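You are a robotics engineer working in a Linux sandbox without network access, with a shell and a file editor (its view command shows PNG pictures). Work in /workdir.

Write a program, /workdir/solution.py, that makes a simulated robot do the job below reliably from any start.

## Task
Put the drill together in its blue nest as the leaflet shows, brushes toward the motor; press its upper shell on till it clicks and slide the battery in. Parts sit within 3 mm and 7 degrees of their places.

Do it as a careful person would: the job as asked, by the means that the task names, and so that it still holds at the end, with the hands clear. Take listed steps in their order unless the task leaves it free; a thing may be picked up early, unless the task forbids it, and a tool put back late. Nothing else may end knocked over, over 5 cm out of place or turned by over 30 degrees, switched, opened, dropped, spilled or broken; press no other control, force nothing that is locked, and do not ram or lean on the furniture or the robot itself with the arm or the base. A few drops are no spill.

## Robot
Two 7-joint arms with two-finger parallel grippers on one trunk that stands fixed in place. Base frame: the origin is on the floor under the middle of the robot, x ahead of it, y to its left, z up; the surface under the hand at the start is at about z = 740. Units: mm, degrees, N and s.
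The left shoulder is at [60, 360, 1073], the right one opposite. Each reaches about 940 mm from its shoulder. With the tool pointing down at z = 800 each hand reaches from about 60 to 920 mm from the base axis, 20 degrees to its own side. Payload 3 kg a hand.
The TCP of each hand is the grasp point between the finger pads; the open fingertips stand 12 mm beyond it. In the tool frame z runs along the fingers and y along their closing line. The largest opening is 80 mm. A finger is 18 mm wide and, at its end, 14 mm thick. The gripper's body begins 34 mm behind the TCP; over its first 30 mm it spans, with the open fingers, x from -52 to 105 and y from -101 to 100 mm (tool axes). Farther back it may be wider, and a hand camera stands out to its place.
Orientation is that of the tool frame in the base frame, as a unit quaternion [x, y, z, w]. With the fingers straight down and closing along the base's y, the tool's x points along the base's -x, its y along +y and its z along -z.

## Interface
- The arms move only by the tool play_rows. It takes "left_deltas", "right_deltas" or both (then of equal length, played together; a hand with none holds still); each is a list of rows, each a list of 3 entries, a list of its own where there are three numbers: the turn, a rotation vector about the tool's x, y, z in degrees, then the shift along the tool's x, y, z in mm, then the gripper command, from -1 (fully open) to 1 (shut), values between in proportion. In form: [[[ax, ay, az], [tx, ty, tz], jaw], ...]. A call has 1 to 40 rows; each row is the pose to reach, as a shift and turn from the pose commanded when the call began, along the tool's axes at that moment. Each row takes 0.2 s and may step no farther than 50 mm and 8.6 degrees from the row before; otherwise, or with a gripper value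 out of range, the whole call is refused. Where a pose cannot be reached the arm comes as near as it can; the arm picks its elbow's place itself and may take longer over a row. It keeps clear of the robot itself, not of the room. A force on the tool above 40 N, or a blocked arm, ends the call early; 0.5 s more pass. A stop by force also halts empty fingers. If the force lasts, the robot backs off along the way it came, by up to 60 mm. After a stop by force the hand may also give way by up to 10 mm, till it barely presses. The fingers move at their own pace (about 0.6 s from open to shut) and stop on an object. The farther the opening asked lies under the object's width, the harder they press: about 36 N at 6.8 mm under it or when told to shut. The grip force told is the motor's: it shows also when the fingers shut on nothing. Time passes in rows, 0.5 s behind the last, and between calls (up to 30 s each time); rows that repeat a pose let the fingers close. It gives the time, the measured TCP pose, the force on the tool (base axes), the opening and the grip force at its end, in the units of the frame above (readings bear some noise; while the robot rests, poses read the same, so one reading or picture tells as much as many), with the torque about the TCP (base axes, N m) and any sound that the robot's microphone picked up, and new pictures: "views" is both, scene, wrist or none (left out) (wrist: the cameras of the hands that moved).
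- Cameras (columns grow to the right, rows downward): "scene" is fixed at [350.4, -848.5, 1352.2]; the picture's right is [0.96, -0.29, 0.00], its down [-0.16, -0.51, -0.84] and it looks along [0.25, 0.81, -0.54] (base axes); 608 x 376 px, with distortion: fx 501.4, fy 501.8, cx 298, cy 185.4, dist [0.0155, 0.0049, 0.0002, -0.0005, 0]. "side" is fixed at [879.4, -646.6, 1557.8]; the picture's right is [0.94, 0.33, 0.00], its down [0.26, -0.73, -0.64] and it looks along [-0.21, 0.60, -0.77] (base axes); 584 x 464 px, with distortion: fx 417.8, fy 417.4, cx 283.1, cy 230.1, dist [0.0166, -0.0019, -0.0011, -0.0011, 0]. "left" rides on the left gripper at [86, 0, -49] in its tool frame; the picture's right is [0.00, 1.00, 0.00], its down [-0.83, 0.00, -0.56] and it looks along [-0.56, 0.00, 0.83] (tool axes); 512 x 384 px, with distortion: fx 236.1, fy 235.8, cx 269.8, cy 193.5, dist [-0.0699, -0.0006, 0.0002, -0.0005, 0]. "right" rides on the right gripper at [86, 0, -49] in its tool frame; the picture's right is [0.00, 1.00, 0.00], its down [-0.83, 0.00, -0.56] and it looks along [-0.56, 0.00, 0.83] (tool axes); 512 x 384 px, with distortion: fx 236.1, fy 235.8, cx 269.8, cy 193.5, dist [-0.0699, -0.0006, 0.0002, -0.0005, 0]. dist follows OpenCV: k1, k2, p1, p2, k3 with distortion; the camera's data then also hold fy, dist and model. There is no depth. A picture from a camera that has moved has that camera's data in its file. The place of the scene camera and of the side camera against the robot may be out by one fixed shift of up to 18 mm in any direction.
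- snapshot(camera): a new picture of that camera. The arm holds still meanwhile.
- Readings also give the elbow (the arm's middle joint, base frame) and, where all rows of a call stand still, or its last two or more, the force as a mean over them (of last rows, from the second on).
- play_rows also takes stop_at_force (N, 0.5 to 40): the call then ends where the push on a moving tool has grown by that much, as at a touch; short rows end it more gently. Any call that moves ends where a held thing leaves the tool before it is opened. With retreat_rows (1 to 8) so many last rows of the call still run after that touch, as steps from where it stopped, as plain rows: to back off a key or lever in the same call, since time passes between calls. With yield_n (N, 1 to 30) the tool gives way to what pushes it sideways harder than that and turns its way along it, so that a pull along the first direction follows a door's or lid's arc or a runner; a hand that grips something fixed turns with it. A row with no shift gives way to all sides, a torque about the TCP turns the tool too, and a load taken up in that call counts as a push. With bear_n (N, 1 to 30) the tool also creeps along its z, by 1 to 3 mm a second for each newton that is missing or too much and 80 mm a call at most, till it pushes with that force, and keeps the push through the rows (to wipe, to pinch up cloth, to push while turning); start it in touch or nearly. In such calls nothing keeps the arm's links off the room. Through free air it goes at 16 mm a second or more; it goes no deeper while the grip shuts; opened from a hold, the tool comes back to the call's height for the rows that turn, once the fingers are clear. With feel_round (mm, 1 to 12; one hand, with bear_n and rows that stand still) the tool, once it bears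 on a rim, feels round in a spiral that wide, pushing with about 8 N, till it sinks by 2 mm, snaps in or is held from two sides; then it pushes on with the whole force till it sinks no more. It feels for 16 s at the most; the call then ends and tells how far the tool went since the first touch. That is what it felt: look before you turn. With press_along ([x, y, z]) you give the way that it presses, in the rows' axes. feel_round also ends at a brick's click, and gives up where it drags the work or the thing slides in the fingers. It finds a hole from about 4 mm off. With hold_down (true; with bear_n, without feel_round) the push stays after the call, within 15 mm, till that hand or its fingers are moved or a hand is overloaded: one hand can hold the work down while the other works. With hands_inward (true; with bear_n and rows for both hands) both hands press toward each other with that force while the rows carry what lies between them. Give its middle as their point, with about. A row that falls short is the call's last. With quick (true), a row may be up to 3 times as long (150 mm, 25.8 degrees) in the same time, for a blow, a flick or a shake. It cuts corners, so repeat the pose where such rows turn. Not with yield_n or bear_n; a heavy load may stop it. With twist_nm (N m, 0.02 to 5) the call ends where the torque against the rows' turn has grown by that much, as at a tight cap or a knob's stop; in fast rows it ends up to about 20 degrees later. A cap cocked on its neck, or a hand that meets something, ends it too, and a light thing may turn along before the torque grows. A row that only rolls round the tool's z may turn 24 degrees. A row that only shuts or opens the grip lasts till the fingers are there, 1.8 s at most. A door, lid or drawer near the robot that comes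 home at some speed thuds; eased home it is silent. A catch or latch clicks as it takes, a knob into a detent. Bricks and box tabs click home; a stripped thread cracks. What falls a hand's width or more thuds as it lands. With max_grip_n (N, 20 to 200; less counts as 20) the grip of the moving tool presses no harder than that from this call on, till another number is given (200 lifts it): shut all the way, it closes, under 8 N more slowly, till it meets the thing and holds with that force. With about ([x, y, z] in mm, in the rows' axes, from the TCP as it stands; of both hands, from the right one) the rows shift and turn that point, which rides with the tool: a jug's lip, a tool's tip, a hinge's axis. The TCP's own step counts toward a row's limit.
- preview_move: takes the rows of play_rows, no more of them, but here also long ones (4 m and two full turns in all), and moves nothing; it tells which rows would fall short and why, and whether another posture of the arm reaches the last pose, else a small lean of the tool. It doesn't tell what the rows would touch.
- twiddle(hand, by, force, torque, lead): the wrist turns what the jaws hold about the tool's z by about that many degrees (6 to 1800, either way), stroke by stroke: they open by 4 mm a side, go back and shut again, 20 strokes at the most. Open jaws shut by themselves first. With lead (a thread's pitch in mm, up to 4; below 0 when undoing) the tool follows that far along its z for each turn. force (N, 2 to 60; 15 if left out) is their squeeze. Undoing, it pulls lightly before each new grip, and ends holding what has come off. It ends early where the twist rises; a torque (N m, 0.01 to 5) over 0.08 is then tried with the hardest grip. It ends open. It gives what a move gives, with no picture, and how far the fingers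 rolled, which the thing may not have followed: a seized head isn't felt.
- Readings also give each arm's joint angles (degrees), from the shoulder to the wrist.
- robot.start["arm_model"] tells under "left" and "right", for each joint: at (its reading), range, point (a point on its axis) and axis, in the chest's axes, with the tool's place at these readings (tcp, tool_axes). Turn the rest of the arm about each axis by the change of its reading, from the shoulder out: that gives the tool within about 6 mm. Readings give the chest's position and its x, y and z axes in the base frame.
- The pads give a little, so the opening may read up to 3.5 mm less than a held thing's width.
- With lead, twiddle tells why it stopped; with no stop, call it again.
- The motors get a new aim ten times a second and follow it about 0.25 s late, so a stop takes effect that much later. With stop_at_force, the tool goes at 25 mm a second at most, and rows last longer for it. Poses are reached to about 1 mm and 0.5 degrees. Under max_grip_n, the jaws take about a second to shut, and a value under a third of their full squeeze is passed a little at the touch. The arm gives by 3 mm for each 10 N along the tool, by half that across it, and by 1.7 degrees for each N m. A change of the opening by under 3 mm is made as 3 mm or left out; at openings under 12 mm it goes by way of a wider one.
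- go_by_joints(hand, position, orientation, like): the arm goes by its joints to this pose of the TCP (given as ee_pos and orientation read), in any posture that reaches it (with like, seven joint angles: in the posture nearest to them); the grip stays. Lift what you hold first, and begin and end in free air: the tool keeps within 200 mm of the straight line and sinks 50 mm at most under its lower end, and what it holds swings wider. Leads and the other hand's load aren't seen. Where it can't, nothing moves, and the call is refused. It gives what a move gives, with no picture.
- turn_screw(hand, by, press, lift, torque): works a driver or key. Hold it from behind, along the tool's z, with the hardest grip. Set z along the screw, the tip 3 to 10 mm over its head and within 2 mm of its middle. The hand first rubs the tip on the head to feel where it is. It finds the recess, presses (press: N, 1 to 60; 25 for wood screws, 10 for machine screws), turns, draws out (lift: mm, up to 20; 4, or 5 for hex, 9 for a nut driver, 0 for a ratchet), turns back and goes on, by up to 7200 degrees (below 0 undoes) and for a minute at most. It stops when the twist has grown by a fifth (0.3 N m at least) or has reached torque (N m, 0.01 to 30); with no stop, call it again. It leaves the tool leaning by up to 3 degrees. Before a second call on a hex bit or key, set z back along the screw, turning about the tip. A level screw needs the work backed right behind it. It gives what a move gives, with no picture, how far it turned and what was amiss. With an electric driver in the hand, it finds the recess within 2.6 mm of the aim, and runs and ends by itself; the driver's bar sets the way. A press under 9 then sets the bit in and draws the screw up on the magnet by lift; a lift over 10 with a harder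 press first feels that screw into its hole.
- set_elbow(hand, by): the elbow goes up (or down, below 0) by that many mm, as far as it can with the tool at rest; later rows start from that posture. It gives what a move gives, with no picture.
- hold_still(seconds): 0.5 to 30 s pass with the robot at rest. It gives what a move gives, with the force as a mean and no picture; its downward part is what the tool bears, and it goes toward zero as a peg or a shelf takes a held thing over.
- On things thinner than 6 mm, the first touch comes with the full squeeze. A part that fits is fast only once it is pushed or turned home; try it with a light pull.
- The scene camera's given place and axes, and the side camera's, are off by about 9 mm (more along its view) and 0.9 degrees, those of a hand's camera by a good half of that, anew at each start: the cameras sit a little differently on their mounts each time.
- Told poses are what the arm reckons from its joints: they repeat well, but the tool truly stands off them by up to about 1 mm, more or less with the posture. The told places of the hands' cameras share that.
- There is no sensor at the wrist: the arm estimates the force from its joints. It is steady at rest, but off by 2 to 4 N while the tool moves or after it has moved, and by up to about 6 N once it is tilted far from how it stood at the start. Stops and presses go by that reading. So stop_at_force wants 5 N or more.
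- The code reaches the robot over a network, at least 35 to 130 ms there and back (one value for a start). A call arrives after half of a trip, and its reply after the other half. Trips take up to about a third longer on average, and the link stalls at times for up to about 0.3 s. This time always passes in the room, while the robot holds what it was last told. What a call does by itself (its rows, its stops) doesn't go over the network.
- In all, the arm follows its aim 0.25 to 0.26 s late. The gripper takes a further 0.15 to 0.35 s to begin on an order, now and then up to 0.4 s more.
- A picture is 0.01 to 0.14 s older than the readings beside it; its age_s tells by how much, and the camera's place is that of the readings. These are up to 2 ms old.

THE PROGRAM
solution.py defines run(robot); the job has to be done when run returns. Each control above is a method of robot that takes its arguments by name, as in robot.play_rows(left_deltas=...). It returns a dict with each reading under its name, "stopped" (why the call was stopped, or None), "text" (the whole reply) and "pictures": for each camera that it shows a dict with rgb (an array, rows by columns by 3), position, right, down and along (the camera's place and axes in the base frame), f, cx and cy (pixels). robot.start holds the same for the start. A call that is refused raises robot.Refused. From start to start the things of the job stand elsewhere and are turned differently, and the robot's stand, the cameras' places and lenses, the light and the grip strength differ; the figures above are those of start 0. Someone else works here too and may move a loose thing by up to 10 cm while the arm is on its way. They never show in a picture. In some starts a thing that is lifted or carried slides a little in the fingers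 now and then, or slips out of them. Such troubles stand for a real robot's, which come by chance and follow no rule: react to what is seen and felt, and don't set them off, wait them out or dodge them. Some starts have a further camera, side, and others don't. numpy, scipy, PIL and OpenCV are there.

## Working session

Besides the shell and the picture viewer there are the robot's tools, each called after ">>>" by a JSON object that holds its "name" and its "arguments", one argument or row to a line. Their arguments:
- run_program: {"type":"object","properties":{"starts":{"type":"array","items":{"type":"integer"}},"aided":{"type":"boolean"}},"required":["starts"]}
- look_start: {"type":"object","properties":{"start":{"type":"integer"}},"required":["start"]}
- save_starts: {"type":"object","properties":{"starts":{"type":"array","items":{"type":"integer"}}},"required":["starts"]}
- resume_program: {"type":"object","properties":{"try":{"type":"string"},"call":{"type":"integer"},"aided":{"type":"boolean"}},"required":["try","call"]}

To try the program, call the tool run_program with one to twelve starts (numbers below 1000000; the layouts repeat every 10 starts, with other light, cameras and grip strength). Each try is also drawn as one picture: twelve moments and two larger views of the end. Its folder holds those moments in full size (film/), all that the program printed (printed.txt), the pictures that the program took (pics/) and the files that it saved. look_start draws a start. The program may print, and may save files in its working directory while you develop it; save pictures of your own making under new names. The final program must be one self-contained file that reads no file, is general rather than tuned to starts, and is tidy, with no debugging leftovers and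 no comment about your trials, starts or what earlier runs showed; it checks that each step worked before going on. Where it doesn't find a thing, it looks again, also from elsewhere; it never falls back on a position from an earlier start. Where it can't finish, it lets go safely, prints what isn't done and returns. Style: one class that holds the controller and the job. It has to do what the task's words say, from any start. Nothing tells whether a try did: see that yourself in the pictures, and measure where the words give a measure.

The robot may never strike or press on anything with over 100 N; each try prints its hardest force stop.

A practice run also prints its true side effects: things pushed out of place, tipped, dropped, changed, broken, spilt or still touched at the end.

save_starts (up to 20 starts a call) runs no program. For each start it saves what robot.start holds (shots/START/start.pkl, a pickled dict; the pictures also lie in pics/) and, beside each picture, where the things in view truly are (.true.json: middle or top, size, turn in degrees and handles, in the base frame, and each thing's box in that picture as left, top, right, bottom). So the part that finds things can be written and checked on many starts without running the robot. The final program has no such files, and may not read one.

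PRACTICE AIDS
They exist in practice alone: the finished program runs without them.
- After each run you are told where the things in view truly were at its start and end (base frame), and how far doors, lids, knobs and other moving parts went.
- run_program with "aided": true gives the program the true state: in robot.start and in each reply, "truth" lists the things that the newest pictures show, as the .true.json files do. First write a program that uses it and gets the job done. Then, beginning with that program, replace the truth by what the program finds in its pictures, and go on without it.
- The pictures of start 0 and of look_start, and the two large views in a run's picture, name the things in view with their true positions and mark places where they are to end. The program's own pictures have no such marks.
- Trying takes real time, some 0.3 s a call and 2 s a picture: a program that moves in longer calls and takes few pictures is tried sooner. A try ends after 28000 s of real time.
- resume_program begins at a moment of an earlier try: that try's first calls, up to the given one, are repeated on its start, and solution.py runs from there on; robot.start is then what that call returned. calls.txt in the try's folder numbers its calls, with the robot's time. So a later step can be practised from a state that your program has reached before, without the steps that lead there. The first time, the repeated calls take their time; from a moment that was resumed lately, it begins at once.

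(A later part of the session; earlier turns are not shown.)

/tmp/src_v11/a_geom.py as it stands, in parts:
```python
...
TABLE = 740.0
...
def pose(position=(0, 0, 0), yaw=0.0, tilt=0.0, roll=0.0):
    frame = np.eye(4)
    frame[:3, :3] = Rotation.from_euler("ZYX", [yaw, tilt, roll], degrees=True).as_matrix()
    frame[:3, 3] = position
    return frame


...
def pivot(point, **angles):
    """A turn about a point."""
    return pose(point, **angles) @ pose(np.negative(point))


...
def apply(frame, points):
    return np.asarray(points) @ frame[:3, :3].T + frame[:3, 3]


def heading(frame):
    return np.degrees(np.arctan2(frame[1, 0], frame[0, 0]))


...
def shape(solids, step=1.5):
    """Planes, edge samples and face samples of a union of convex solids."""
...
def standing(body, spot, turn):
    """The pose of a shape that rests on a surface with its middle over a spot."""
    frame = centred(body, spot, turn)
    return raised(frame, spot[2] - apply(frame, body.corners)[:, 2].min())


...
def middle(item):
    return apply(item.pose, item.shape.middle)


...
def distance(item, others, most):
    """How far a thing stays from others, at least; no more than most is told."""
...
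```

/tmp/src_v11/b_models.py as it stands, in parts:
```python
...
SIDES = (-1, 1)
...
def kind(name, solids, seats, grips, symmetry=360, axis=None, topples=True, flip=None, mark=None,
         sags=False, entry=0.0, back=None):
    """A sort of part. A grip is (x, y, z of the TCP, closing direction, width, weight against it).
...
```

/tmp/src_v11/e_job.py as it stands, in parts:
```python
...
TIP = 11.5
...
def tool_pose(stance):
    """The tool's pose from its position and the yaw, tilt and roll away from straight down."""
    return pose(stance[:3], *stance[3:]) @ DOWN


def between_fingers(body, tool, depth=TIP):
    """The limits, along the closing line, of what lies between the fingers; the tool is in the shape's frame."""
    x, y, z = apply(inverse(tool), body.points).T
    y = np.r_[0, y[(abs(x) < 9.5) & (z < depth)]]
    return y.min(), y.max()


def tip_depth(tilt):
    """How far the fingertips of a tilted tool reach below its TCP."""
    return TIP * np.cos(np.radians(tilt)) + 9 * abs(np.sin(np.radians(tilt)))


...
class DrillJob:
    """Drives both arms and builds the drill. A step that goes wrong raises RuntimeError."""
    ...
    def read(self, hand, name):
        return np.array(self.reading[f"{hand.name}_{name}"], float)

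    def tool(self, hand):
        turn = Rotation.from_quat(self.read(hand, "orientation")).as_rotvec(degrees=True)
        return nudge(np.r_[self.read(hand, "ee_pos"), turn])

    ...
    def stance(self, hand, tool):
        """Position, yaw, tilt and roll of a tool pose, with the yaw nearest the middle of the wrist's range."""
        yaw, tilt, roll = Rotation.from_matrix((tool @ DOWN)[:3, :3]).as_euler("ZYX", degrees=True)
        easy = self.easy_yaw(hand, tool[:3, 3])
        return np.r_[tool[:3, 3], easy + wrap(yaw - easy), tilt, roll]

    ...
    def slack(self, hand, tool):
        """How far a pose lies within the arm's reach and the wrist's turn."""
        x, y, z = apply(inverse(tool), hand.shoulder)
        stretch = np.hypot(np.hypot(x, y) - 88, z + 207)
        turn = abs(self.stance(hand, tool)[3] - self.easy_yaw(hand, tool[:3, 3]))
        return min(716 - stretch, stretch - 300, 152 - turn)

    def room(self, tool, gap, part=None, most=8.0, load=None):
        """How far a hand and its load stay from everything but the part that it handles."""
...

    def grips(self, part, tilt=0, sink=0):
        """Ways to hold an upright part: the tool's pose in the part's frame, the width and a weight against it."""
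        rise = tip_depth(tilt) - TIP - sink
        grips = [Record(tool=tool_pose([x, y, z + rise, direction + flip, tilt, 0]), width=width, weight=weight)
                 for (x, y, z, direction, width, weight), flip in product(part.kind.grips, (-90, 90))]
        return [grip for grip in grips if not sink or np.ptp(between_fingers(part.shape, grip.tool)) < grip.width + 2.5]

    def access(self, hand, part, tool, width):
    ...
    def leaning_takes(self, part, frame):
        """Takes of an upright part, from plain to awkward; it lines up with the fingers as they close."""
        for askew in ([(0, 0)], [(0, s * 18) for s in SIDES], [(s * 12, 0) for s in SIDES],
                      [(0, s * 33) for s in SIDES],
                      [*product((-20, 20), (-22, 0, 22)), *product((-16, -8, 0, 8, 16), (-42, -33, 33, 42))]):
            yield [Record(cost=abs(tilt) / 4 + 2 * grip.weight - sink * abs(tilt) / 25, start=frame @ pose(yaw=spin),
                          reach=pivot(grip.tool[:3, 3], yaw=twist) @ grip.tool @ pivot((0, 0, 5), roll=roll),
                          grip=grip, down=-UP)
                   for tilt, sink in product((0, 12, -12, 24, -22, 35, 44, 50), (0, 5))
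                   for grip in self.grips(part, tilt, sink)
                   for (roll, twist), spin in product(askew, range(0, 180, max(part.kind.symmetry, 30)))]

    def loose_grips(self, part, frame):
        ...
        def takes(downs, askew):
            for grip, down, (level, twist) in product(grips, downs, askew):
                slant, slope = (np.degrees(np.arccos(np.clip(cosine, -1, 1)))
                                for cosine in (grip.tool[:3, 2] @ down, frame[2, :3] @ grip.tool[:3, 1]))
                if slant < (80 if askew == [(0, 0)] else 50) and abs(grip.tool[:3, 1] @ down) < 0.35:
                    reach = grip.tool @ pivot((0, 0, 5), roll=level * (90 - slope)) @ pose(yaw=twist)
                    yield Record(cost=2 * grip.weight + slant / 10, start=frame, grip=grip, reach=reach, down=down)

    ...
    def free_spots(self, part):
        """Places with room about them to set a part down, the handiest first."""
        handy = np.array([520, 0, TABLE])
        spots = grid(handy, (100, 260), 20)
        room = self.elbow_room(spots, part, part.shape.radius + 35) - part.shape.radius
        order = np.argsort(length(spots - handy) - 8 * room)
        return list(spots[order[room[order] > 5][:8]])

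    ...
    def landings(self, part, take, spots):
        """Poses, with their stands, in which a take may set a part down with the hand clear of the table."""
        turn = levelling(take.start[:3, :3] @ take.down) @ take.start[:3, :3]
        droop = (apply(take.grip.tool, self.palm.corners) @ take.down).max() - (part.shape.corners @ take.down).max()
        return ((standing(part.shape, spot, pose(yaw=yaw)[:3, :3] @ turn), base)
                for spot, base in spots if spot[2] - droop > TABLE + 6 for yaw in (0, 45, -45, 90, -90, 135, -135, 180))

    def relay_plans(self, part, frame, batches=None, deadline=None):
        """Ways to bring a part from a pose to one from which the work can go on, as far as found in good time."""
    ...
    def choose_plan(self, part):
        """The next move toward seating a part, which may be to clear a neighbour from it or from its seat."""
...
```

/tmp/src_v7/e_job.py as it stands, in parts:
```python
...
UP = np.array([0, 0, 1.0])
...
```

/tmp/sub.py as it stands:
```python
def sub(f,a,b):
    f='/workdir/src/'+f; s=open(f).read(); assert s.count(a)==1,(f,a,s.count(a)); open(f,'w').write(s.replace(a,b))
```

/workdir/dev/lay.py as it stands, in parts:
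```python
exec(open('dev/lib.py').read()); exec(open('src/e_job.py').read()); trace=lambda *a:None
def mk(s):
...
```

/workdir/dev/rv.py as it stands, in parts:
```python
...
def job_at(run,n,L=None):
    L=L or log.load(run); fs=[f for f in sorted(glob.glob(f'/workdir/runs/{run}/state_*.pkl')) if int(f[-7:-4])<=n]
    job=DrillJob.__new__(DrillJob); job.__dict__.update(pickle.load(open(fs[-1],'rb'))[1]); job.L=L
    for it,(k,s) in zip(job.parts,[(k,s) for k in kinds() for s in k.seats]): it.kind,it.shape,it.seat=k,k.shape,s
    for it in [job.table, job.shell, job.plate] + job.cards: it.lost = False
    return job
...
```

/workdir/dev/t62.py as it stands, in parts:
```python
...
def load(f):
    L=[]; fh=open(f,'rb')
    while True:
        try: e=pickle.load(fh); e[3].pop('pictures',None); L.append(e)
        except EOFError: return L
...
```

```bash
cd /workdir; ls -t dev | head -30; ls runs/055_start135; cat dev/wrap.py | head -120
```

```text
prelid3.py
t62.py
prelid2.py
t48.py
wrap.py
t61.py
t60.py
exp_one.py
t50.py
t49.py
t47.py
t46.py
t45.py
prelid.py
t44.py
exp_far.py
t43.py
t42.py
inj.sh
exp_shell.py
t41.py
t40.py
t39.py
t38.py
t37.py
exp_lever.py
exp_head.py
t36.py
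t35.py
t34.py
calls.txt
film
film.png
log.pkl
pics
printed.txt
solution.py
state_043.pkl
state_058.pkl
state_078.pkl
state_093.pkl
state_114.pkl
state_146.pkl
state_167.pkl
state_185.pkl
state_200.pkl
state_215.pkl
state_232.pkl
state_249.pkl
state_267.pkl
state_289.pkl
state_317.pkl
state_341.pkl
state_358.pkl
tile_048_000.jpg
tile_048_001.jpg
tile_051_002.jpg
tile_052_003.jpg
tile_058_004.jpg
tile_058_005.jpg
tile_068_006.jpg
tile_068_007.jpg
tile_071_008.jpg
tile_072_009.jpg
tile_078_010.jpg
tile_078_011.jpg
tile_083_012.jpg
tile_083_013.jpg
tile_086_014.jpg
tile_087_015.jpg
tile_093_016.jpg
tile_093_017.jpg
tile_098_018.jpg
tile_098_019.jpg
tile_101_020.jpg
tile_102_021.jpg
tile_114_022.jpg
tile_114_023.jpg
tile_120_024.jpg
tile_120_025.jpg
tile_135_026.jpg
tile_135_027.jpg
tile_139_028.jpg
tile_140_029.jpg
tile_146_030.jpg
tile_146_031.jpg
tile_151_032.jpg
tile_151_033.jpg
tile_154_034.jpg
tile_155_035.jpg
tile_167_036.jpg
tile_167_037.jpg
tile_174_038.jpg
tile_174_039.jpg
tile_177_040.jpg
tile_178_041.jpg
tile_185_042.jpg
tile_185_043.jpg
tile_190_044.jpg
tile_190_045.jpg
tile_193_046.jpg
tile_194_047.jpg
tile_200_048.jpg
tile_200_049.jpg
tile_205_050.jpg
tile_205_051.jpg
tile_208_052.jpg
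tile_209_053.jpg
tile_215_054.jpg
tile_215_055.jpg
tile_222_056.jpg
tile_222_057.jpg
tile_225_058.jpg
tile_226_059.jpg
tile_232_060.jpg
tile_232_061.jpg
tile_239_062.jpg
tile_239_063.jpg
tile_242_064.jpg
tile_243_065.jpg
tile_249_066.jpg
tile_249_067.jpg
tile_256_068.jpg
tile_256_069.jpg
tile_260_070.jpg
tile_261_071.jpg
tile_267_072.jpg
tile_267_073.jpg
tile_272_074.jpg
tile_272_075.jpg
tile_275_076.jpg
tile_276_077.jpg
tile_288_078.jpg
tile_288_079.jpg
tile_298_080.jpg
tile_298_081.jpg
tile_302_082.jpg
tile_303_083.jpg
tile_316_084.jpg
tile_316_085.jpg
tile_327_086.jpg
tile_327_087.jpg
tile_330_088.jpg
tile_331_089.jpg
tile_340_090.jpg
tile_340_091.jpg
trace.txt

# ================================================================ development only
import pickle, time, os, sys, traceback
np.set_printoptions(suppress=True, linewidth=200, precision=1)
DEV = Record(calls=0, tiles=[], t0=time.time(), quiet=False, pics=0, offline=False, time=0, truth={})
def _f(v, n=1): return '[' + ' '.join(('%.' + str(n) + 'f') % x for x in np.ravel(v)) + ']'
def _rgb(v): return np.clip(v.image[:, :, ::-1] * 150, 0, 255).astype(np.uint8)
def _overlay(it, v, scene, text, n=200, dots=True):
    c = middle(it); half = max(it.shape.radius * 1.15, 26)
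    d = unit(c - v.pose[:3, 3]); r = unit(np.cross(v.pose[:3, 1], d)); dn = np.cross(d, r); g = np.mgrid[-1:1:n * 1j, -1:1:n * 1j] * half
    im = cv2.remap(_rgb(v), project(v, c + g[1][..., None] * r + g[0][..., None] * dn).astype(np.float32), None, cv2.INTER_CUBIC)
    if dots:
        e = outline(it, v.pose[:3, 3], [it] + scene + v.near); q = e.points - v.pose[:3, 3]; q = q / (q @ d)[:, None] * length(c - v.pose[:3, 3])
        for a, b in zip(q @ r, q @ dn): cv2.circle(im, (int((a / half + 1) * (n - 1) * 2), int((b / half + 1) * (n - 1) * 2)), 2, (0, 255, 0), -1, cv2.LINE_AA, 2)
    cv2.putText(im, text, (2, 12), 0, .4, (0, 0, 255), 1)
    return im
def _tile(it, views, job, text):
    for v in views:
        cv2.imwrite('tile_%03d_%03d.jpg' % (DEV.calls, DEV.pics), _overlay(it, v, [o for o in job.around(it) if o.shape is not it.shape], '%d %s' % (DEV.calls, text))); DEV.pics += 1
def trace(what, *a):
    p = lambda *x: print('#%d' % DEV.calls, *x, flush=True)
    if what == 'play':
        hand, options, miss, r = a; n = hand.name
        extra = r['text'] if DEV.text else ''
        sound = ['HEARD ' + str(r['heard'])] if r.get('heard') else []
        p('  .', n[0], _f(r[n + '_ee_pos']), 'miss', _f(miss), 'F', _f(r[n + '_ft_force']), 'gap', r[n + '_finger_gap'], r[n + '_grasp_force'], options or '', (r['stopped'] or '').split('; the commanded')[0].replace('the force on the tool changed by as much as was asked', 'touch'), *sound, *[k + ': ' + str(r[k])[:150] for k in r if 'reach' in k or 'short' in k])
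    elif what == 'calib':
        hand, job, support, shift = a
        p('calib', hand.name, 'shift', _f(shift), 'support %.2f' % support, _f(six(hand.camera @ inverse(hand.mount))), 'nest', _f(job.shell.pose[:3, 3]), '%.2f' % heading(job.shell.pose), 'cpu %.0f' % time.process_time())
    elif what == 'found':
        part, it = a
        p('found', part.kind.name, it and (_f(middle(it), 0), round(heading(it.pose)), round(it.score, 2)))
    elif what == 'examined':
        part, it, views, job = a
        if it:
            p('EXAMINED', part.kind.name, _f(middle(it), 0), 'up', _f(it.pose[2, :3], 2), 'yaw %.0f score %.2f' % (heading(it.pose), it.score), 'truth', [(t['centre'], t['yaw'], t['tilt']) for n, t in DEV.truth.values() if NAMES.get(t['name']) == part.kind.name and n > DEV.calls - 6], 'cpu %.0f' % time.process_time())
            _tile(it, views[:2], job, 'examined')
    elif what == 'recognise':
        part, found, newest, shares = a
        p('  recognise', part.kind.name, [it and round(it.score, 2) for it in found], 'newest', newest and round(newest, 2), 'shares', _f(shares, 2))
    elif what == 'fit':
        tag, it, views, fit, job, delta = a
        p('  fit', tag, 'support %.2f' % fit, 'delta', _f(delta, 2))
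        if tag != 'shell' and len(views) < 3: _tile(it, views, job, tag)
    elif what == 'plan':
        plan, job = a
        p('PLAN', plan.part.kind.name, plan.hand.name, 'cost %.0f' % plan.cost, 'at', _f(job.stance(plan.hand, plan.start @ plan.reach), 0), 'w %.0f %.0f' % (plan.grip.width, plan.gap), plan.base.kind.name if plan.base else '', '' if plan.final else 'to ' + _f(job.stance(plan.hand, plan.goal @ plan.grip.tool), 0), 'cpu %.0f t %.0f' % (time.process_time(), DEV.time))
    elif what == 'checkpoint':
        job = a[0]
        if job.parts[-3].home: judge(job)
        robot, job.robot = job.robot, None
        for it in job.parts: it.shape.templates.clear()
        for h in job.hands: h.__dict__.pop('first_view', None)
        marks = [it.kind.mark for it in job.parts]
        for it in job.parts: it.kind.mark = None
        pickle.dump((DEV.calls, job.__dict__), open('state_%03d.pkl' % DEV.calls, 'wb')); job.robot = robot
        for it, m in zip(job.parts, marks): it.kind.mark = m
    else:
        p(what, *[_f(x, 2) if isinstance(x, np.ndarray) else x for x in a])
DEV.text = False
class Logged:
    def __init__(self, robot):
        self.robot, self.start, self.Refused = robot, robot.start, robot.Refused
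        self.file = open('log.pkl', 'wb'); self.keep('start', {}, robot.start)
    def keep(self, name, args, reply):
        reply = dict(reply)
        reply['pictures'] = {k: dict(v, rgb=cv2.imencode('.png', v['rgb'])[1]) for k, v in (reply.get('pictures') or {}).items()}
        pickle.dump((DEV.calls, name, args, reply), self.file); self.file.flush()
    def __getattr__(self, name):
        def call(**args):
            DEV.calls += 1
            reply = getattr(self.robot, name)(**args); DEV.time = reply.get('time', DEV.time)
            for t in reply.get('truth') or []:
                if ('lever' in t['name'] or 'clip' in t['name']) and t['tilt'] != DEV.truth.get(t['name'] + '0', (0, {'tilt': 0}))[1]['tilt']: print('#%d TILT' % DEV.calls, t['name'], t['tilt'], 't', DEV.time)
            for t in reply.get('truth') or []: DEV.truth[t['name'] + str(int(t['centre'][0] > 700) * ('brush' in t['name']))] = (DEV.calls, t)
            self.keep(name, args, reply); return reply
        return call
def truths(*names):
    for k, (n, t) in DEV.truth.items():
        if not names or any(x in k for x in names): print('#%d truth' % n, k, t['centre'], 'yaw', t['yaw'], 'tilt', t['tilt'], t['foot_top_z'])
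def run(robot):
    if not RESUME: job = DrillJob(Logged(robot))
    else:
        job = DrillJob.__new__(DrillJob); job.robot = Logged(robot)
        DEV.calls, state = pickle.load(open(RESUME, 'rb')); state.pop('robot'); job.__dict__.update(state)
        for it, fresh in zip(job.parts, [Record(kind=k, seat=s) for k in kinds() for s in k.seats]): it.kind, it.shape, it.seat, it.tries = fresh.kind, fresh.kind.shape, fresh.seat, 0
        for it in [job.table, job.shell, job.plate] + job.cards: it.lost = False
        job.survey = lambda: None; job.bump = None
    real, sys.stdout = sys.stdout, open('trace.txt', 'w')
    try: experiment(job) if 'experiment' in globals() else job.run()
    finally: sys.stdout.flush(); sys.stdout = real
    print(*[l for l in open('trace.txt') if l.startswith(('Setback', 'Not done', 'The drill'))][-8:], sep='', end='')
    print('cpu %.0f real %.0f robot %.0f calls %d' % (time.process_time(), time.time() - DEV.t0, DEV.time, DEV.calls))
NAMES={'brass brush holder':'brush holder','dust filter':'dust filter','yellow reversing lever':'reversing lever','white work light':'work light','red speed slide':'speed slide','belt clip':'belt clip','drill motor':'motor','gear unit with chuck':'gear unit','grey terminal block':'terminal block','green control board':'control board','blue capacitor':'capacitor','trigger switch':'trigger switch','upper drill shell':'upper shell','drill battery':'battery'}
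def judge(job, tag='JUDGE'):
    if not job.robot.start.get('truth'): return
    T = job.robot.robot.snapshot(camera='scene')['truth']; DEV.calls += 1
    top = [t for t in T if t['name'] == 'lower drill shell'] or [t for t in T if t['name'] == 'upper drill shell' and job.lid.home]
    if not top: return
    S = pose((*top[0]['centre'][:2], TABLE), top[0]['yaw'] * .5 + heading(job.shell.pose) * .5) @ pose((*-job.lid.shape.middle[:2], 0)); out = []
    for t in T:
        c = [(apply(inverse(S), t['centre']) - apply(p.seat, p.shape.middle), p) for p in job.parts if p.kind.name == NAMES.get(t['name']) and p.home]
        if c:
            e, p = min(c, key=lambda x: length(x[0])); s = p.kind.symmetry
            out.append('%s %s y%.0f t%s' % (p.kind.name[:7], _f(e), (t['yaw'] - heading(S @ p.seat) + s / 2) % s - s / 2, t['tilt']))
    print(tag, ' | '.join(out))
```

```bash
cd /workdir; tail -25 runs/055_start135/printed.txt | cut -c1-260; cat dev/log.py
```

```text
Setback: the brush holder stands otherwise than it seemed.
The drill is together.
cpu 195 real 865 robot 887 calls 360
import pickle,cv2,numpy as np
def load(run):
    out=[]
    with open(f'/workdir/runs/{run}/log.pkl','rb') as f:
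        while True:
            try: out.append(pickle.load(f))
            except EOFError: return out
def pic(reply,h): 
    p=dict(reply['pictures'][h]); p['rgb']=cv2.imdecode(p['rgb'],1); return p
```

```bash
cd /workdir; for r in runs/055_start*; do echo == $r; grep -E "TILT|righted" $r/trace.txt | cut -c1-140 | tail -22; grep JUDGE $r/trace.txt | tail -1 | tr '|' '\n' | grep -E "revers|belt"; done
```

```text
== runs/055_start120
#135 TILT yellow reversing lever 5 t 347.9
#155 TILT yellow reversing lever 4 t 401.6
#157 TILT yellow reversing lever 5 t 404.4
#182 TILT belt clip 1 t 461.0
#184 TILT belt clip 2 t 468.5
#192 TILT yellow reversing lever 3 t 478.9
#193 TILT yellow reversing lever 5 t 479.7
#362 TILT belt clip 3 t 963.0
#389 TILT yellow reversing lever 6 t 1028.2
#405 TILT belt clip 4 t 1059.6
#405 note righted [1.66 19.77 26.52 179.89 -0.48 -0.19]
#406 TILT belt clip 2 t 1060.4
#412 TILT yellow reversing lever 4 t 1073.9
#412 note righted [2.41 21.39 26.60 0.67 -179.87 0.16]
 reversi [-1.0 -0.5 -0.9] y0 t4 
 belt cl [0.7 -0.6 0.1] y0 t2 
== runs/055_start126
#178 TILT yellow reversing lever 1 t 438.0
#216 TILT belt clip 5 t 509.6
#233 TILT yellow reversing lever 2 t 556.9
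#337 TILT yellow reversing lever 3 t 796.8
#369 TILT belt clip 6 t 885.5
#369 note righted [2.18 19.36 26.78 180.00 -0.06 0.00]
#370 TILT belt clip 1 t 886.4
#376 TILT yellow reversing lever 4 t 898.9
#376 note righted [3.67 23.20 26.77 0.05 179.99 0.18]
#377 TILT yellow reversing lever 6 t 899.7
 reversi [0.1 0.6 -0.9] y-0 t6 
 belt cl [1.5 1.2 0.1] y-0 t1 
== runs/055_start133
#109 TILT yellow reversing lever 1 t 285.0
#156 TILT belt clip 5 t 391.5
#183 TILT yellow reversing lever 4 t 458.9
#183 TILT belt clip 6 t 458.9
#184 TILT yellow reversing lever 3 t 460.5
#184 TILT belt clip 5 t 460.5
#233 TILT yellow reversing lever 4 t 571.6
#385 TILT yellow reversing lever 5 t 1062.5
#397 TILT belt clip 3 t 1086.5
#397 note righted [2.11 18.97 25.92 179.76 0.31 0.15]
#398 TILT belt clip 2 t 1087.2
#403 TILT yellow reversing lever 2 t 1100.0
#403 TILT belt clip 3 t 1100.0
#403 note righted [3.00 22.64 26.70 -0.33 180.00 -0.00]
#404 TILT yellow reversing lever 5 t 1100.8
 reversi [-0.9 -0.4 -0.9] y-0 t5 
 belt cl [0.5 0.2 0.1] y-0 t3 
== runs/055_start134
#106 TILT yellow reversing lever 5 t 269.6
#147 TILT belt clip 1 t 360.6
#160 TILT belt clip 3 t 381.8
#194 TILT yellow reversing lever 6 t 455.1
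#194 TILT belt clip 4 t 455.1
#195 TILT yellow reversing lever 7 t 456.9
#195 TILT belt clip 3 t 456.9
#196 TILT yellow reversing lever 6 t 458.6
#210 TILT yellow reversing lever 7 t 496.6
#343 TILT belt clip 6 t 828.5
#343 note righted [2.68 18.51 26.38 179.88 0.06 0.16]
#344 TILT belt clip 3 t 829.3
#348 TILT yellow reversing lever 6 t 841.2
#348 note righted [3.23 22.54 26.21 -0.12 179.91 -0.37]
#349 TILT yellow reversing lever 5 t 842.0
 reversi [0.0 0.5 -0.9] y0 t5 
 belt cl [0.6 0.3 0.1] y0 t3 
== runs/055_start135
#112 TILT yellow reversing lever 6 t 285.4
#175 TILT belt clip 1 t 427.4
#177 TILT belt clip 0 t 434.9
#183 TILT belt clip 1 t 445.2
#211 TILT yellow reversing lever 7 t 509.7
#263 TILT belt clip 2 t 651.8
#311 TILT belt clip 3 t 764.0
#348 TILT belt clip 5 t 865.5
#348 note righted [2.21 19.45 26.98 -179.66 0.06 -0.05]
#349 TILT belt clip 3 t 866.3
#355 TILT yellow reversing lever 4 t 880.0
#355 note righted [2.12 22.53 25.11 0.31 179.98 0.36]
 reversi [-0.0 -0.5 -0.9] y0 t4 
 belt cl [0.8 0.5 0.1] y0 t3 
== runs/055_start137
#122 TILT yellow reversing lever 5 t 300.4
#137 TILT yellow reversing lever 6 t 337.8
#164 TILT belt clip 1 t 401.6
#171 TILT belt clip 3 t 419.3
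#316 TILT belt clip 5 t 763.3
#348 TILT belt clip 3 t 846.4
#348 note righted [1.53 19.46 25.88 179.98 0.46 0.36]
#349 TILT yellow reversing lever 7 t 847.2
#349 TILT belt clip 4 t 847.2
#356 TILT yellow reversing lever 5 t 861.4
#356 TILT belt clip 3 t 861.4
#356 note righted [3.37 21.27 26.62 -0.06 179.75 0.32]
#357 TILT yellow reversing lever 3 t 862.2
 reversi [-0.8 0.6 -0.9] y-0 t3 
 belt cl [0.2 -1.0 0.1] y-0 t3 
```

```bash
cd /workdir; ls shots | tr '\n' ' '; cat > dev/t63.py <<'EOF'
import json,glob,numpy as np
for s in list(range(10))+[145]:
    T={}
    for f in glob.glob(f'/workdir/shots/{s}/pics/*.true.json')+glob.glob(f'/workdir/shots/{s}/*.true.json'):
        d=json.load(open(f)); d=d if isinstance(d,list) else d.get('things',d)
        for t in d:
            c=t.get('centre') or t.get('middle') or t.get('top')
            T[(t['name'],round(c[0]/20),round(c[1]/20))]=c
    R=sorted([(round(min(np.hypot(c[0]-60,c[1]-y) for y in (360,-360))),k[0][-9:]) for k,c in T.items()],reverse=True)
    print(s,R[:7])
EOF
python3 dev/t63.py; sed -n 205,228p src/b_models.py
```

```text
0 1 10 11 12 13 14 145 15 16 17 18 19 2 3 4 5 6 7 8 9 0 [(845, 'sh holder'), (793, 'st filter'), (770, 'ith chuck'), (769, 'ill motor'), (765, 'rol board'), (690, 'belt clip'), (642, 'ill shell')]
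1 [(853, 'ill motor'), (820, 'rol board'), (807, 'ork light'), (775, 'ith chuck'), (761, 'nal block'), (722, 'sh holder'), (710, 'capacitor')]
2 [(805, 'ork light'), (791, 'eed slide'), (742, 'st filter'), (719, 'capacitor'), (706, 'sh holder'), (665, 'nal block'), (640, 'ill shell')]
3 [(804, 'nal block'), (776, 'ork light'), (760, 'ill motor'), (743, 'ith chuck'), (695, 'ing lever'), (680, 'ill shell'), (640, 'ill shell')]
4 [(792, 'rol board'), (785, 'ill motor'), (782, 'eed slide'), (741, 'ith chuck'), (716, 'capacitor'), (645, 'belt clip'), (640, 'ing lever')]
5 [(845, 'ork light'), (796, 'capacitor'), (772, 'ill motor'), (756, 'rol board'), (724, 'nal block'), (692, 'sh holder'), (672, 'sh holder')]
6 [(885, 'sh holder'), (760, 'ing lever'), (729, 'ith chuck'), (720, 'sh holder'), (660, 'rol board'), (640, 'ill shell'), (630, 'st filter')]
7 [(797, 'ill motor'), (778, 'capacitor'), (711, 'ith chuck'), (702, 'nal block'), (672, 'ill shell'), (659, 'ill shell'), (638, 'er switch')]
8 [(801, 'capacitor'), (768, 'ith chuck'), (762, 'ork light'), (754, 'ill motor'), (721, 'sh holder'), (664, 'rol board'), (658, 'nal block')]
9 [(814, 'ill motor'), (769, 'nal block'), (761, 'eed slide'), (738, 'ith chuck'), (669, 'rol board'), (655, 'belt clip'), (640, 'ill shell')]
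145 [(845, 'ork light'), (796, 'capacitor'), (772, 'ill motor'), (756, 'rol board'), (724, 'nal block'), (692, 'sh holder'), (672, 'sh holder')]
    """Plate and shell as they look from afar."""
    return shape([block("plate", (-143.6, 86.4), (-189.5, 43.5), (0, 6)), block("rim", 70.8, 27.9, (6, RIM))]
                 + placed(HANDLE, [block("rim", 24.9, (-151, 0), (6, RIM - 0.05))]), 5)


def leaflet():
    """A tent card; its x runs from the foot of the printed face to the back."""
    return shape([("paper", np.array([(x, 212 * s, z) for s in SIDES
                                      for x, z in ((0, 0), (0, 7), (185, 268), (195, 0))], float))], 6)


CARD_FACE = pose((0, 0, 7), tilt=-56)


def hand_parts():
    """In the tool's frame: the gripper's body with its camera, and the finger on the side of +y."""
    body = [("white", np.array([(a * x, b * 101, z) for x, z in ((21, -34), (33, -64), (33, -115))
                                for a in SIDES for b in SIDES], float)),
            block("black", (-54, 0), 20, (-88, -43)), block("black", (0, 80), 12, (-88, -56)),
            block("black", (72, 109), 20, (-88, -44)), block("white", 46, 92, (-165, -110)),
            block("white", 70, 70, (-290, -165))]
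    knuckle = np.array([(9 * s, y, z) for s in SIDES for y, z in
                        ((0, 0), (14, 0), (0, -36), (27, -22), (27, -36))], float)
    return shape(body, 8), shape([block("black", 9, (0, 14), (-6, 11.5)), ("white", knuckle)], 3)
```

```bash
cd /workdir; export OMP_NUM_THREADS=1 OPENBLAS_NUM_THREADS=1; cat /tmp/sub.py; cat dev/t48.py; cat dev/build.py; cat > /tmp/e1.py <<'EOF'
exec(open('/tmp/sub.py').read())
sub('e_job.py','''    def grips(self, part, tilt=0, sink=0):
        """Ways to hold an upright part: the tool's pose in the part's frame, the width and a weight against it."""
        rise = tip_depth(tilt) - TIP - sink
        grips = [Record(tool=tool_pose([x, y, z + rise, direction + flip, tilt, 0]), width=width, weight=weight)
                 for (x, y, z, direction, width, weight), flip in product(part.kind.grips, (-90, 90))]
        return [grip for grip in grips if not sink or np.ptp(between_fingers(part.shape, grip.tool)) < grip.width + 2.5]
''','''    def grips(self, part, tilt=0, sink=0, short=0):
        """Ways to hold an upright part: the tool's pose in the part's frame, the width and a weight against it.

        A tilted tool may sink below the part's usual grip, and may stay short of it to gain reach.
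        """
        lean = tool_pose([short, 0, tip_depth(tilt) - TIP - sink, 0, tilt, 0])
        grips = [Record(tool=pose((x, y, z), direction + flip) @ lean, width=width, weight=weight)
                 for (x, y, z, direction, width, weight), flip in product(part.kind.grips, (-90, 90))]
        return [grip for grip in grips if not sink or np.ptp(between_fingers(part.shape, grip.tool)) < grip.width + 2.5
                if not short or np.ptp(between_fingers(part.shape, grip.tool, TIP - 5)) > grip.width - 3]
''')
sub('e_job.py','''        for askew in ([(0, 0)], [(0, s * 18) for s in SIDES], [(s * 12, 0) for s in SIDES],
                      [(0, s * 33) for s in SIDES],
                      [*product((-20, 20), (-22, 0, 22)), *product((-16, -8, 0, 8, 16), (-42, -33, 33, 42))]):
            yield [Record(cost=abs(tilt) / 4 + 2 * grip.weight - sink * abs(tilt) / 25, start=frame @ pose(yaw=spin),
                          reach=pivot(grip.tool[:3, 3], yaw=twist) @ grip.tool @ pivot((0, 0, 5), roll=roll),
                          grip=grip, down=-UP)
                   for tilt, sink in product((0, 12, -12, 24, -22, 35, 44, 50), (0, 5))
                   for grip in self.grips(part, tilt, sink)
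                   for (roll, twist), spin in product(askew, range(0, 180, max(part.kind.symmetry, 30)))]
''','''        def takes(leans, askew):
            return [Record(cost=abs(tilt) / 4 + 2 * grip.weight - sink * abs(tilt) / 25 + abs(twist) * short / 50,
                           reach=pivot(grip.tool[:3, 3], yaw=twist) @ grip.tool @ pivot((0, 0, 5), roll=roll),
                           start=frame @ pose(yaw=spin), grip=grip, down=-UP)
                    for tilt, sink, short in leans for grip in self.grips(part, tilt, sink, short)
                    for (roll, twist), spin in product(askew, range(0, 180, max(part.kind.symmetry, 30)))]

        for askew in ([(0, 0)], [(0, s * 18) for s in SIDES], [(s * 12, 0) for s in SIDES],
                      [(0, s * 33) for s in SIDES],
                      [*product((-20, 20), (-22, 0, 22)), *product((-16, -8, 0, 8, 16), (-42, -33, 33, 42))]):
            yield takes(product((0, 12, -12, 24, -22, 35, 44, 50), (0, 5), [0]), askew)
        for short in (5, 8, 11, 14):
            yield takes(product((45, 48, 51), (5, 8), [short]), [(0, twist) for twist in range(-30, 31, 10)])
''')
EOF
python3 /tmp/e1.py; cat > dev/t64.py <<'EOF'
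exec(open('/workdir/dev/rv.py').read())
job=job_at('055_start135',114); job.bump=None; job.in_reach=lambda p: True
part=job.parts[4]; print(part.kind.name, middle(part), heading(part.pose), [ (c.pose[:3,3],heading(c.pose)) for c in job.cards], job.hands[1].shoulder)
for xy,yaw in (((951,238),62),((951,238),20),((951,238),40),((955,238),62),((945,238),62),((945,238),0),((960,238),85)):
    part.pose=standing(part.shape,np.array([*xy,TABLE]),pose(yaw=yaw)[:3,:3]); part.failed=[]; t=time.time()
    print(xy,yaw,'card',distance(part,job.cards,200))
    try:
        p=job.choose_plan(part); tool=p.start@p.reach
        print('  ',p.part.kind.name,p.hand.name,'cost %.1f'%p.cost,job.stance(p.hand,tool),'slack %.1f'%job.slack(p.hand,tool),'w',p.grip.width,p.gap,'grip',job.stance(p.hand,p.grip.tool),'%.0fs'%(time.time()-t))
    except RuntimeError as e: print('  ',e,'%.0fs'%(time.time()-t))
EOF
mkdir -p /tmp/w; cd /tmp/w; timeout 500 python3 /workdir/dev/t64.py
```

```text
def sub(f,a,b):
    f='/workdir/src/'+f; s=open(f).read(); assert s.count(a)==1,(f,a,s.count(a)); open(f,'w').write(s.replace(a,b))
exec(open('/workdir/dev/t47.py').read())
import copy
refine=lambda *a,**k:1
class Dry(DrillJob):
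    def survey(s): pass
    def view(s,h): return None
    def play(s,h,tools,look=False,**o):
        h.aim=tools[-1]; s.worst=min(s.worst,min(s.slack(h,t) for t in tools)); return True
    def tool(s,h): return h.aim
    def read(s,h,name):
        return {'joint angles':np.zeros(7),'finger_gap':s.width}[name]
    def park(s,h):
        spot=[660,330*h.side,TABLE+540]
        if length(h.aim[:3,3]-spot)<20: return
        if h.aim[2,3]<TABLE+270: s.cross(h,tool_pose([560,200*h.side,TABLE+280,0,0,0]))
        h.aim=tool_pose([*spot,0,0,0])
    def in_reach(s,plan): s.width=plan.grip.width; s.n+=1; s.costs.append((round(plan.cost),plan.part.kind.name,middle(plan.part)[:2].round())); return True
    def recognise(s,*a): pass
    def measure_shell(s,*a): pass
    def inspect_hold(s,*a): pass
    def relocate(s,p): p.lost=False
    def verify(s,h,p,v): p.home=True; p.pose=s.shell.pose@p.seat
    def press_lid(s): s.latched=True
    def attempt(s,step,*a):
        try: step(*a)
        except RuntimeError as e:
            s.trouble.append(str(e)+(' at %s yaw %.0f'%(middle(a[0])[:2].round(),heading(a[0].pose)) if a and hasattr(a[0],'kind') else ''))
            if a and hasattr(a[0],'kind'): a[0].tries+=5
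            return False
        return True
def layout(seed):
    rng=np.random.default_rng(seed); base=jobs[seed%10]; j=Dry.__new__(Dry); j.__dict__.update(base.__dict__); j.robot=Record(Refused=KeyError)
    j.parts=[Record(**vars(p)) for p in base.parts]; j.lid,j.battery=j.parts[-2:]; j.hands=[Record(**vars(h)) for h in base.hands]
    j.worst,j.n,j.trouble,j.costs,j.latched=0,0,[],[],False; j.bump=None
    for h in j.hands: h.aim=tool_pose([660,330*h.side,TABLE+540,0,0,0]); h.load=None
    done=[]; y0=j.shell.pose[1,3]
    for p in sorted(j.parts,key=lambda p:-p.shape.radius):
        p.lost=p.home=False; p.tries=0; p.failed=[]
        while True:
            spot=np.array([rng.uniform(390,925),rng.uniform(max(y0-310,-395),min(y0+365,355)),TABLE]); p.pose=standing(p.shape,spot,pose(yaw=rng.uniform(0,360))[:3,:3])
            if length(spot[:2])<936 and apply(p.pose,p.shape.corners)[:,1].min()>y0-385 and clearance(j.plate.shape,apply(inverse(j.plate.pose),p.shape.points@p.pose[:3,:3].T*(1,1,0)+p.pose[:3,3]*(1,1,0)+(0,0,TABLE+3))).min()>1 \
               and all(clearance(c.shape,apply(inverse(c.pose)@p.pose,p.shape.corners)*(1,1,0)+(0,0,3)).min()>16 for c in j.cards) and (not done or distance(p,done,20)>=18): break
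        done.append(p)
    return j
if sys.argv[1]=='run':
  for seed in range(int(sys.argv[2]),int(sys.argv[3])):
    j=layout(seed); t=time.time(); j.assemble()
    print(seed,'OK ' if all(p.home for p in j.parts) else 'FAIL',j.n,'slack %.0f'%j.worst,'%.0fs'%(time.time()-t),max(j.costs,key=lambda c:c[0]) if j.costs else '',sorted(set(j.trouble)) or '',flush=True)
import sys,glob,re
src='\n'.join(open(f).read() for f in sorted(glob.glob('/workdir/src/[a-e]_*.py')))
if len(sys.argv)>1 and sys.argv[1]=='final':
    src=''.join(l for l in src.splitlines(True) if not l.rstrip().endswith('# dev'))
else:
    src+=open('/workdir/dev/wrap.py').read()+'RESUME = %r\n'%(sys.argv[1] if len(sys.argv)>1 and sys.argv[1]!='-' else None)
if len(sys.argv)>2: src+=open(sys.argv[2]).read()
open('/workdir/solution.py','w').write(src); compile(src,'solution.py','exec'); print(len(src.splitlines()),'lines')
work light [899.22 253.77 750.85] 53.90124056769394 [(array([840.94, -54.02, 740.  ]), np.float64(0.0)), (array([ 844.94, -632.02,  740.  ]), np.float64(1.0))] [  60.   359.9 1072.8]
(951, 238) 62 card 50.48859203662607
   there is no way to take the work light 5s
(951, 238) 20 card 55.830051807410925
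   there is no way to take the work light 5s
(951, 238) 40 card 49.29635576703149
   there is no way to take the work light 6s
(955, 238) 62 card 50.6521234441801
   there is no way to take the work light 5s
(945, 238) 62 card 50.45817351503974
   there is no way to take the work light 7s
(945, 238) 0 card 74.39097884350718
   there is no way to take the work light 5s
(960, 238) 85 card 63.924834904880534
   there is no way to take the work light 5s
```

```bash
cd /workdir; export OMP_NUM_THREADS=1 OPENBLAS_NUM_THREADS=1; cat > dev/t65.py <<'EOF'
exec(open('/workdir/dev/rv.py').read())
job=job_at('055_start135',114); job.bump=None; job.in_reach=lambda p: True
part=job.parts[4]; hand=job.hands[1]
part.pose=standing(part.shape,np.array([951,238,TABLE]),pose(yaw=62)[:3,:3]); part.failed=[]
print([apply(c.pose,c.shape.corners).round() for c in job.cards][0], part.shape.low,part.shape.high)
spots=[(s,None) for s in job.free_spots(part)]
for k,takes in enumerate(job.leaning_takes(part,part.pose)):
    rows=[]
    for t in takes:
        tool=t.start@t.reach; s=job.slack(hand,tool)
        if s>-6:
            wide=max(t.grip.width,2*max(np.abs(between_fingers(part.shape,t.reach))))
            rows.append((round(s,1),round(job.room(tool,wide+6,part,5),1),job.stance(hand,tool).round(),round(wide),any(job.landings(part,t,spots))))
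    print(k,len(takes),len(rows))
    for r in sorted(rows,key=lambda r:-min(r[0],r[1]))[:4]: print('   ',r)
EOF
cd /tmp/w; timeout 500 python3 /workdir/dev/t65.py; cat /workdir/shots/145/pics/*side*.true.json | python3 -c "
import json,sys
d=json.load(sys.stdin); d=d if isinstance(d,list) else d.get('things',d)
for t in d:
    if 'leaf' in t['name'] or 'card' in t['name'] or 'light' in t['name']: print(t)"; sed -n 205,223p /workdir/src/a_geom.py
```

```text
[[ 841. -266.  740.]
 [ 841. -266.  747.]
 [1026. -266. 1008.]
 [1036. -266.  740.]
 [ 841.  158.  740.]
 [ 841.  158.  747.]
 [1026.  158. 1008.]
 [1036.  158.  740.]] [-10.4   -4.35   0.4 ] [10.4  6.9 21. ]
0 48 0
1 96 0
2 96 0
3 96 0
4 1248 0
5 84 0
6 98 7
    (np.float64(-5.3), np.float64(-1.9), array([ 944.,  242.,  761., -208.,   48.,   -0.]), 15, True)
    (np.float64(-4.0), np.float64(-7.2), array([ 944.,  242.,  761., -198.,   48.,    0.]), 23, True)
    (np.float64(-4.7), np.float64(-8.3), array([ 944.,  242.,  761., -198.,   45.,    0.]), 22, True)
    (np.float64(-4.3), np.float64(-15.6), array([ 944.,  242.,  761., -188.,   45.,    0.]), 24, True)
7 147 24
    (np.float64(-3.4), np.float64(-1.3), array([ 942.,  243.,  761., -208.,   48.,   -0.]), 15, True)
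    (np.float64(-3.4), np.float64(-0.5), array([ 942.,  243.,  761., -208.,   51.,    0.]), 15, True)
    (np.float64(-3.4), np.float64(-1.0), array([ 942.,  243.,  758., -208.,   51.,    0.]), 15, False)
    (np.float64(-3.6), np.float64(-1.9), array([ 942.,  243.,  758., -208.,   48.,   -0.]), 15, True)
8 126 12
    (np.float64(-3.5), np.float64(-1.0), array([ 939.,  244.,  758., -208.,   45.,   -0.]), 15, True)
    (np.float64(-3.5), np.float64(0.2), array([ 939.,  244.,  758., -208.,   48.,   -0.]), 15, True)
    (np.float64(-3.5), np.float64(0.2), array([ 939.,  244.,  758., -208.,   51.,    0.]), 15, False)
    (np.float64(0.2), np.float64(-5.5), array([ 939.,  244.,  758., -198.,   51.,    0.]), 20, False)
{'name': 'white work light', 'centre': [898.0, 254.0, 751.0], 'size': [21.0, 11.0, 21.0], 'yaw': 55.0, 'tilt': 0, 'foot_top_z': [740.0, 761.0]}
    return apply(item.pose, item.shape.corners)[:, 2].min()


def distance(item, others, most):
    """How far a thing stays from others, at least; no more than most is told."""
    body = item.shape
    frames = inverse(item.pose) @ np.array([other.pose for other in others])
    middles = dot(frames[:, :3, :3], np.array([other.shape.middle for other in others])[:, None]) + frames[:, :3, 3]
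    for other, frame, gap in zip(others, frames, clearance(body, middles)):
        if gap < other.shape.radius + most:
            heights = (body.planes[:, :3] @ apply(frame, other.shape.corners).T).min(1) + body.planes[:, 3]
            if np.maximum.reduceat(heights, body.first).min() < most:
                points = apply(frame, other.shape.points)
                for i in (2, 0, 1):
                    points = points[(points[:, i] > body.low[i] - most) & (points[:, i] < body.high[i] + most)]
                most = clearance(body, points).min(initial=most)
    return most
```

```bash
cd /workdir; export OMP_NUM_THREADS=1 OPENBLAS_NUM_THREADS=1; cat dev/exp_far.py; cat > /tmp/e2.py <<'EOF'
exec(open('/tmp/sub.py').read())
sub('e_job.py','''        grips = [Record(tool=pose((x, y, z), direction + flip) @ lean, width=width, weight=weight)
                 for (x, y, z, direction, width, weight), flip in product(part.kind.grips, (-90, 90))]
''','''        grips = [Record(tool=pose(spot, direction + flip) @ lean, spot=np.array(spot), width=width, weight=weight)
                 for (*spot, direction, width, weight), flip in product(part.kind.grips, (-90, 90))]
''')
sub('e_job.py','''reach=pivot(grip.tool[:3, 3], yaw=twist) @ grip.tool @ pivot((0, 0, 5), roll=roll),''','''reach=pivot(grip.spot, yaw=twist) @ grip.tool @ pivot((0, 0, 5), roll=roll),''')
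sub('e_job.py','''product((45, 48, 51), (5, 8), [short]), [(0, twist) for twist in range(-30, 31, 10)])''','''product((45, 48, 51), (3, 6), [short]), [(0, twist) for twist in range(-30, 31, 10)])''')
EOF
python3 /tmp/e2.py; sed -n 20,45p src/a_geom.py; cat dev/t47.py; cat > dev/t66.py <<'EOF'
exec(open('/workdir/dev/rv.py').read())
job=job_at('055_start135',43); job.bump=None; job.in_reach=lambda p: True
job.cards=[]; hand=job.hands[1]
import itertools
full=DrillJob.leaning_takes
for i in map(int,sys.argv[1:]):
  part=job.parts[i]; keep=part.pose; out=[]
  for name,n in (('old',5),('new',9)):
    DrillJob.leaning_takes=lambda s,p,f: islice(full(s,p,f),n)
    best=[]
    for yaw in range(0,360,45):
      yaw+=11
      def ok(r):
        part.pose=standing(part.shape,np.array([60+r*np.cos(.15),360-r*np.sin(.15),TABLE]),pose(yaw=yaw)[:3,:3]); part.failed=[]
        return any(job.relay_plans(part,part.pose,n))
      lo,hi=860,924
      while hi-lo>2:
        m=(lo+hi)//2
        if ok(m): lo=m
        else: hi=m
      best.append(lo)
    out.append((name,best))
  part.pose=np.eye(4)@keep; print(part.kind.name,out,flush=True)
EOF
nproc; cd /tmp/w; sed -i 's/^job.cards=\[\]; hand/job.cards=[]\nfor p in job.parts:\n    if middle(p)[0]>800: p.pose=pose((-2000,0,0))@p.pose\nhand/' /workdir/dev/t66.py; (timeout 280 python3 /workdir/dev/t66.py 0 7 & timeout 280 python3 /workdir/dev/t66.py 4 10 & timeout 280 python3 /workdir/dev/t66.py 11 2 & wait)
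```

```text
def experiment(job):
    job.survey(); p = max(job.parts[:2], key=lambda p: middle(p)[0]); trace('checkpoint', job)
    for _ in range(6):
        p.tries += 1
        job.attempt(job.advance, p)
        if middle(p)[0] < 600: break
    job.park(job.hands[1]); job.park(job.hands[0])
# ---------------------------------------------------------------- poses

def pose(position=(0, 0, 0), yaw=0.0, tilt=0.0, roll=0.0):
    frame = np.eye(4)
    frame[:3, :3] = Rotation.from_euler("ZYX", [yaw, tilt, roll], degrees=True).as_matrix()
    frame[:3, 3] = position
    return frame


def nudge(step):
    """The pose of a shift and a rotation vector, given as six numbers."""
    frame = np.eye(4)
    frame[:3, :3] = Rotation.from_rotvec(np.array(step[3:], float), degrees=True).as_matrix()
    frame[:3, 3] = step[:3]
    return frame


def raised(frame, height):
    return pose((0, 0, height)) @ frame


def pivot(point, **angles):
    """A turn about a point."""
    return pose(point, **angles) @ pose(np.negative(point))


# planning on made-up layouts: parts strewn over the region the practice layouts cover
exec(open('/workdir/dev/rv.py').read()); trace=lambda *a:None
runs=['045_start100','045_start101','045_start102','041_start93','045_start104','041_start95','042_start86','046_start107','045_start98','045_start99']
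jobs=[]
for run in runs:
    L=log.load(run); n=int(sorted(glob.glob(f'/workdir/runs/{run}/state_*.pkl'))[0][-7:-4]); job=job_at(run,n,L); job.reading=reply(L,0); job.L=None; job.shell.shape=lower_shell(); jobs.append(job)
P=np.array([middle(p) for j in jobs for p in j.parts if p.pose is not None]); print(P.min(0),P.max(0))
if len(sys.argv)<2:
    for j in jobs:
        print('nest',j.shell.pose[:2,3],'cards',[(c.pose[:2,3].round(),round(heading(c.pose))) for c in j.cards],'min gap parts %.0f'%min(distance(p,[q for q in j.parts if q is not p],60) for p in j.parts),
          'plate %.0f'%min(distance(p,[j.plate],60) for p in j.parts),'card %.0f'%min(distance(p,j.cards,90) for p in j.parts),'r max %.0f'%max(length(middle(p)[:2]) for p in j.parts),'min %.0f'%min(length(middle(p)[:2]) for p in j.parts))
1
```

```bash
cd /workdir; export OMP_NUM_THREADS=1 OPENBLAS_NUM_THREADS=1; cat > dev/t66.py <<'EOF'
exec(open('/workdir/dev/rv.py').read())
job=job_at('055_start135',43); job.bump=None; job.in_reach=lambda p: True
job.cards=[]; hand=job.hands[1]; spots=[(np.array([520,0,TABLE]),None)]
for i in (0,2,3,4,7,8,10,11,12):
    part=job.parts[i]; t0=time.time(); rows=[]
    for yaw in (11,45,80,125,200,290):
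        frame=standing(part.shape,np.array([60+895*np.cos(.15),360-895*np.sin(.15),TABLE]),pose(yaw=yaw)[:3,:3]); best=[]
        for k,takes in enumerate(job.leaning_takes(part,frame)):
            S=sorted([(job.slack(hand,t.start@t.reach),n) for n,t in enumerate(takes) if (t.start@t.reach)[0,2]>.55],reverse=True)
            best.append(next((round(s) for s,n in S if any(job.landings(part,takes[n],spots))),-99))
        rows.append((max(best[:5]),best[5:]))
    print(part.kind.name,rows,'%.0fs'%(time.time()-t0),flush=True)
EOF
cd /tmp/w; timeout 100 python3 /workdir/dev/t66.py
```

```text
brush holder [(-3, [0, 3, 5, -99]), (-4, [-1, 1, 4, 6]), (-5, [-2, 1, 4, 6]), (-4, [-1, 1, 4, 6]), (-2, [1, 4, 6, -15]), (-2, [0, 3, 6, 8])] 4s
dust filter [(-3, [0, 3, 5, -99]), (-3, [1, 3, 6, 9]), (-3, [1, 3, 6, 9]), (-2, [0, 3, 6, 9]), (-3, [0, 3, 5, -15]), (-3, [1, 3, 6, 9])] 3s
reversing lever [(-4, [-1, 1, 3, -99]), (-4, [-1, 1, 4, 6]), (-5, [-1, 2, 4, 6]), (-4, [-2, 1, 4, 6]), (-5, [-1, 1, 3, -15]), (-5, [-1, -15, 4, 6])] 2s
work light [(-4, [-1, 1, 4, 6]), (-5, [-3, 1, 3, 2]), (-5, [-99, 1, 3, -99]), (-4, [-2, 1, 3, 0]), (-4, [-1, 2, 4, 6]), (-4, [-1, 1, 4, -15])] 2s
motor [(6, [9, 12, 14, 17]), (2, [3, 6, 9, 11]), (-5, [-2, 1, 3, 6]), (-5, [-3, 0, 3, 6]), (-6, [-9, -6, -3, 0]), (-3, [-2, 1, 3, 6])] 3s
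gear unit [(26, [28, 31, 33, 36]), (14, [15, 18, 20, 23]), (-6, [-99, -99, -99, -99]), (-11, [-8, -5, -2, 0]), (-12, [-9, -6, -3, -1]), (-3, [-15, -15, -15, -15])] 5s
control board [(-2, [1, 4, 7, 9]), (0, [4, 6, 8, 7]), (1, [4, 7, 9, -99]), (0, [3, 6, 8, 0]), (-2, [1, 4, 7, 9]), (-3, [-2, 1, 4, 7])] 4s
capacitor [(-1, [2, 5, 7, -99]), (-1, [2, 5, 7, -99]), (-1, [2, 5, 7, 7]), (-1, [2, 4, 6, 7]), (-3, [0, 3, 5, 7]), (-1, [2, 5, 7, 7])] 12s
trigger switch [(-12, [-10, -7, -4, -1]), (-7, [-8, -5, -2, 0]), (-1, [-99, -99, -99, -99]), (8, [0, 0, 0, 0]), (8, [11, 14, 16, 19]), (-6, [-14, -14, -14, -14])] 2s
```

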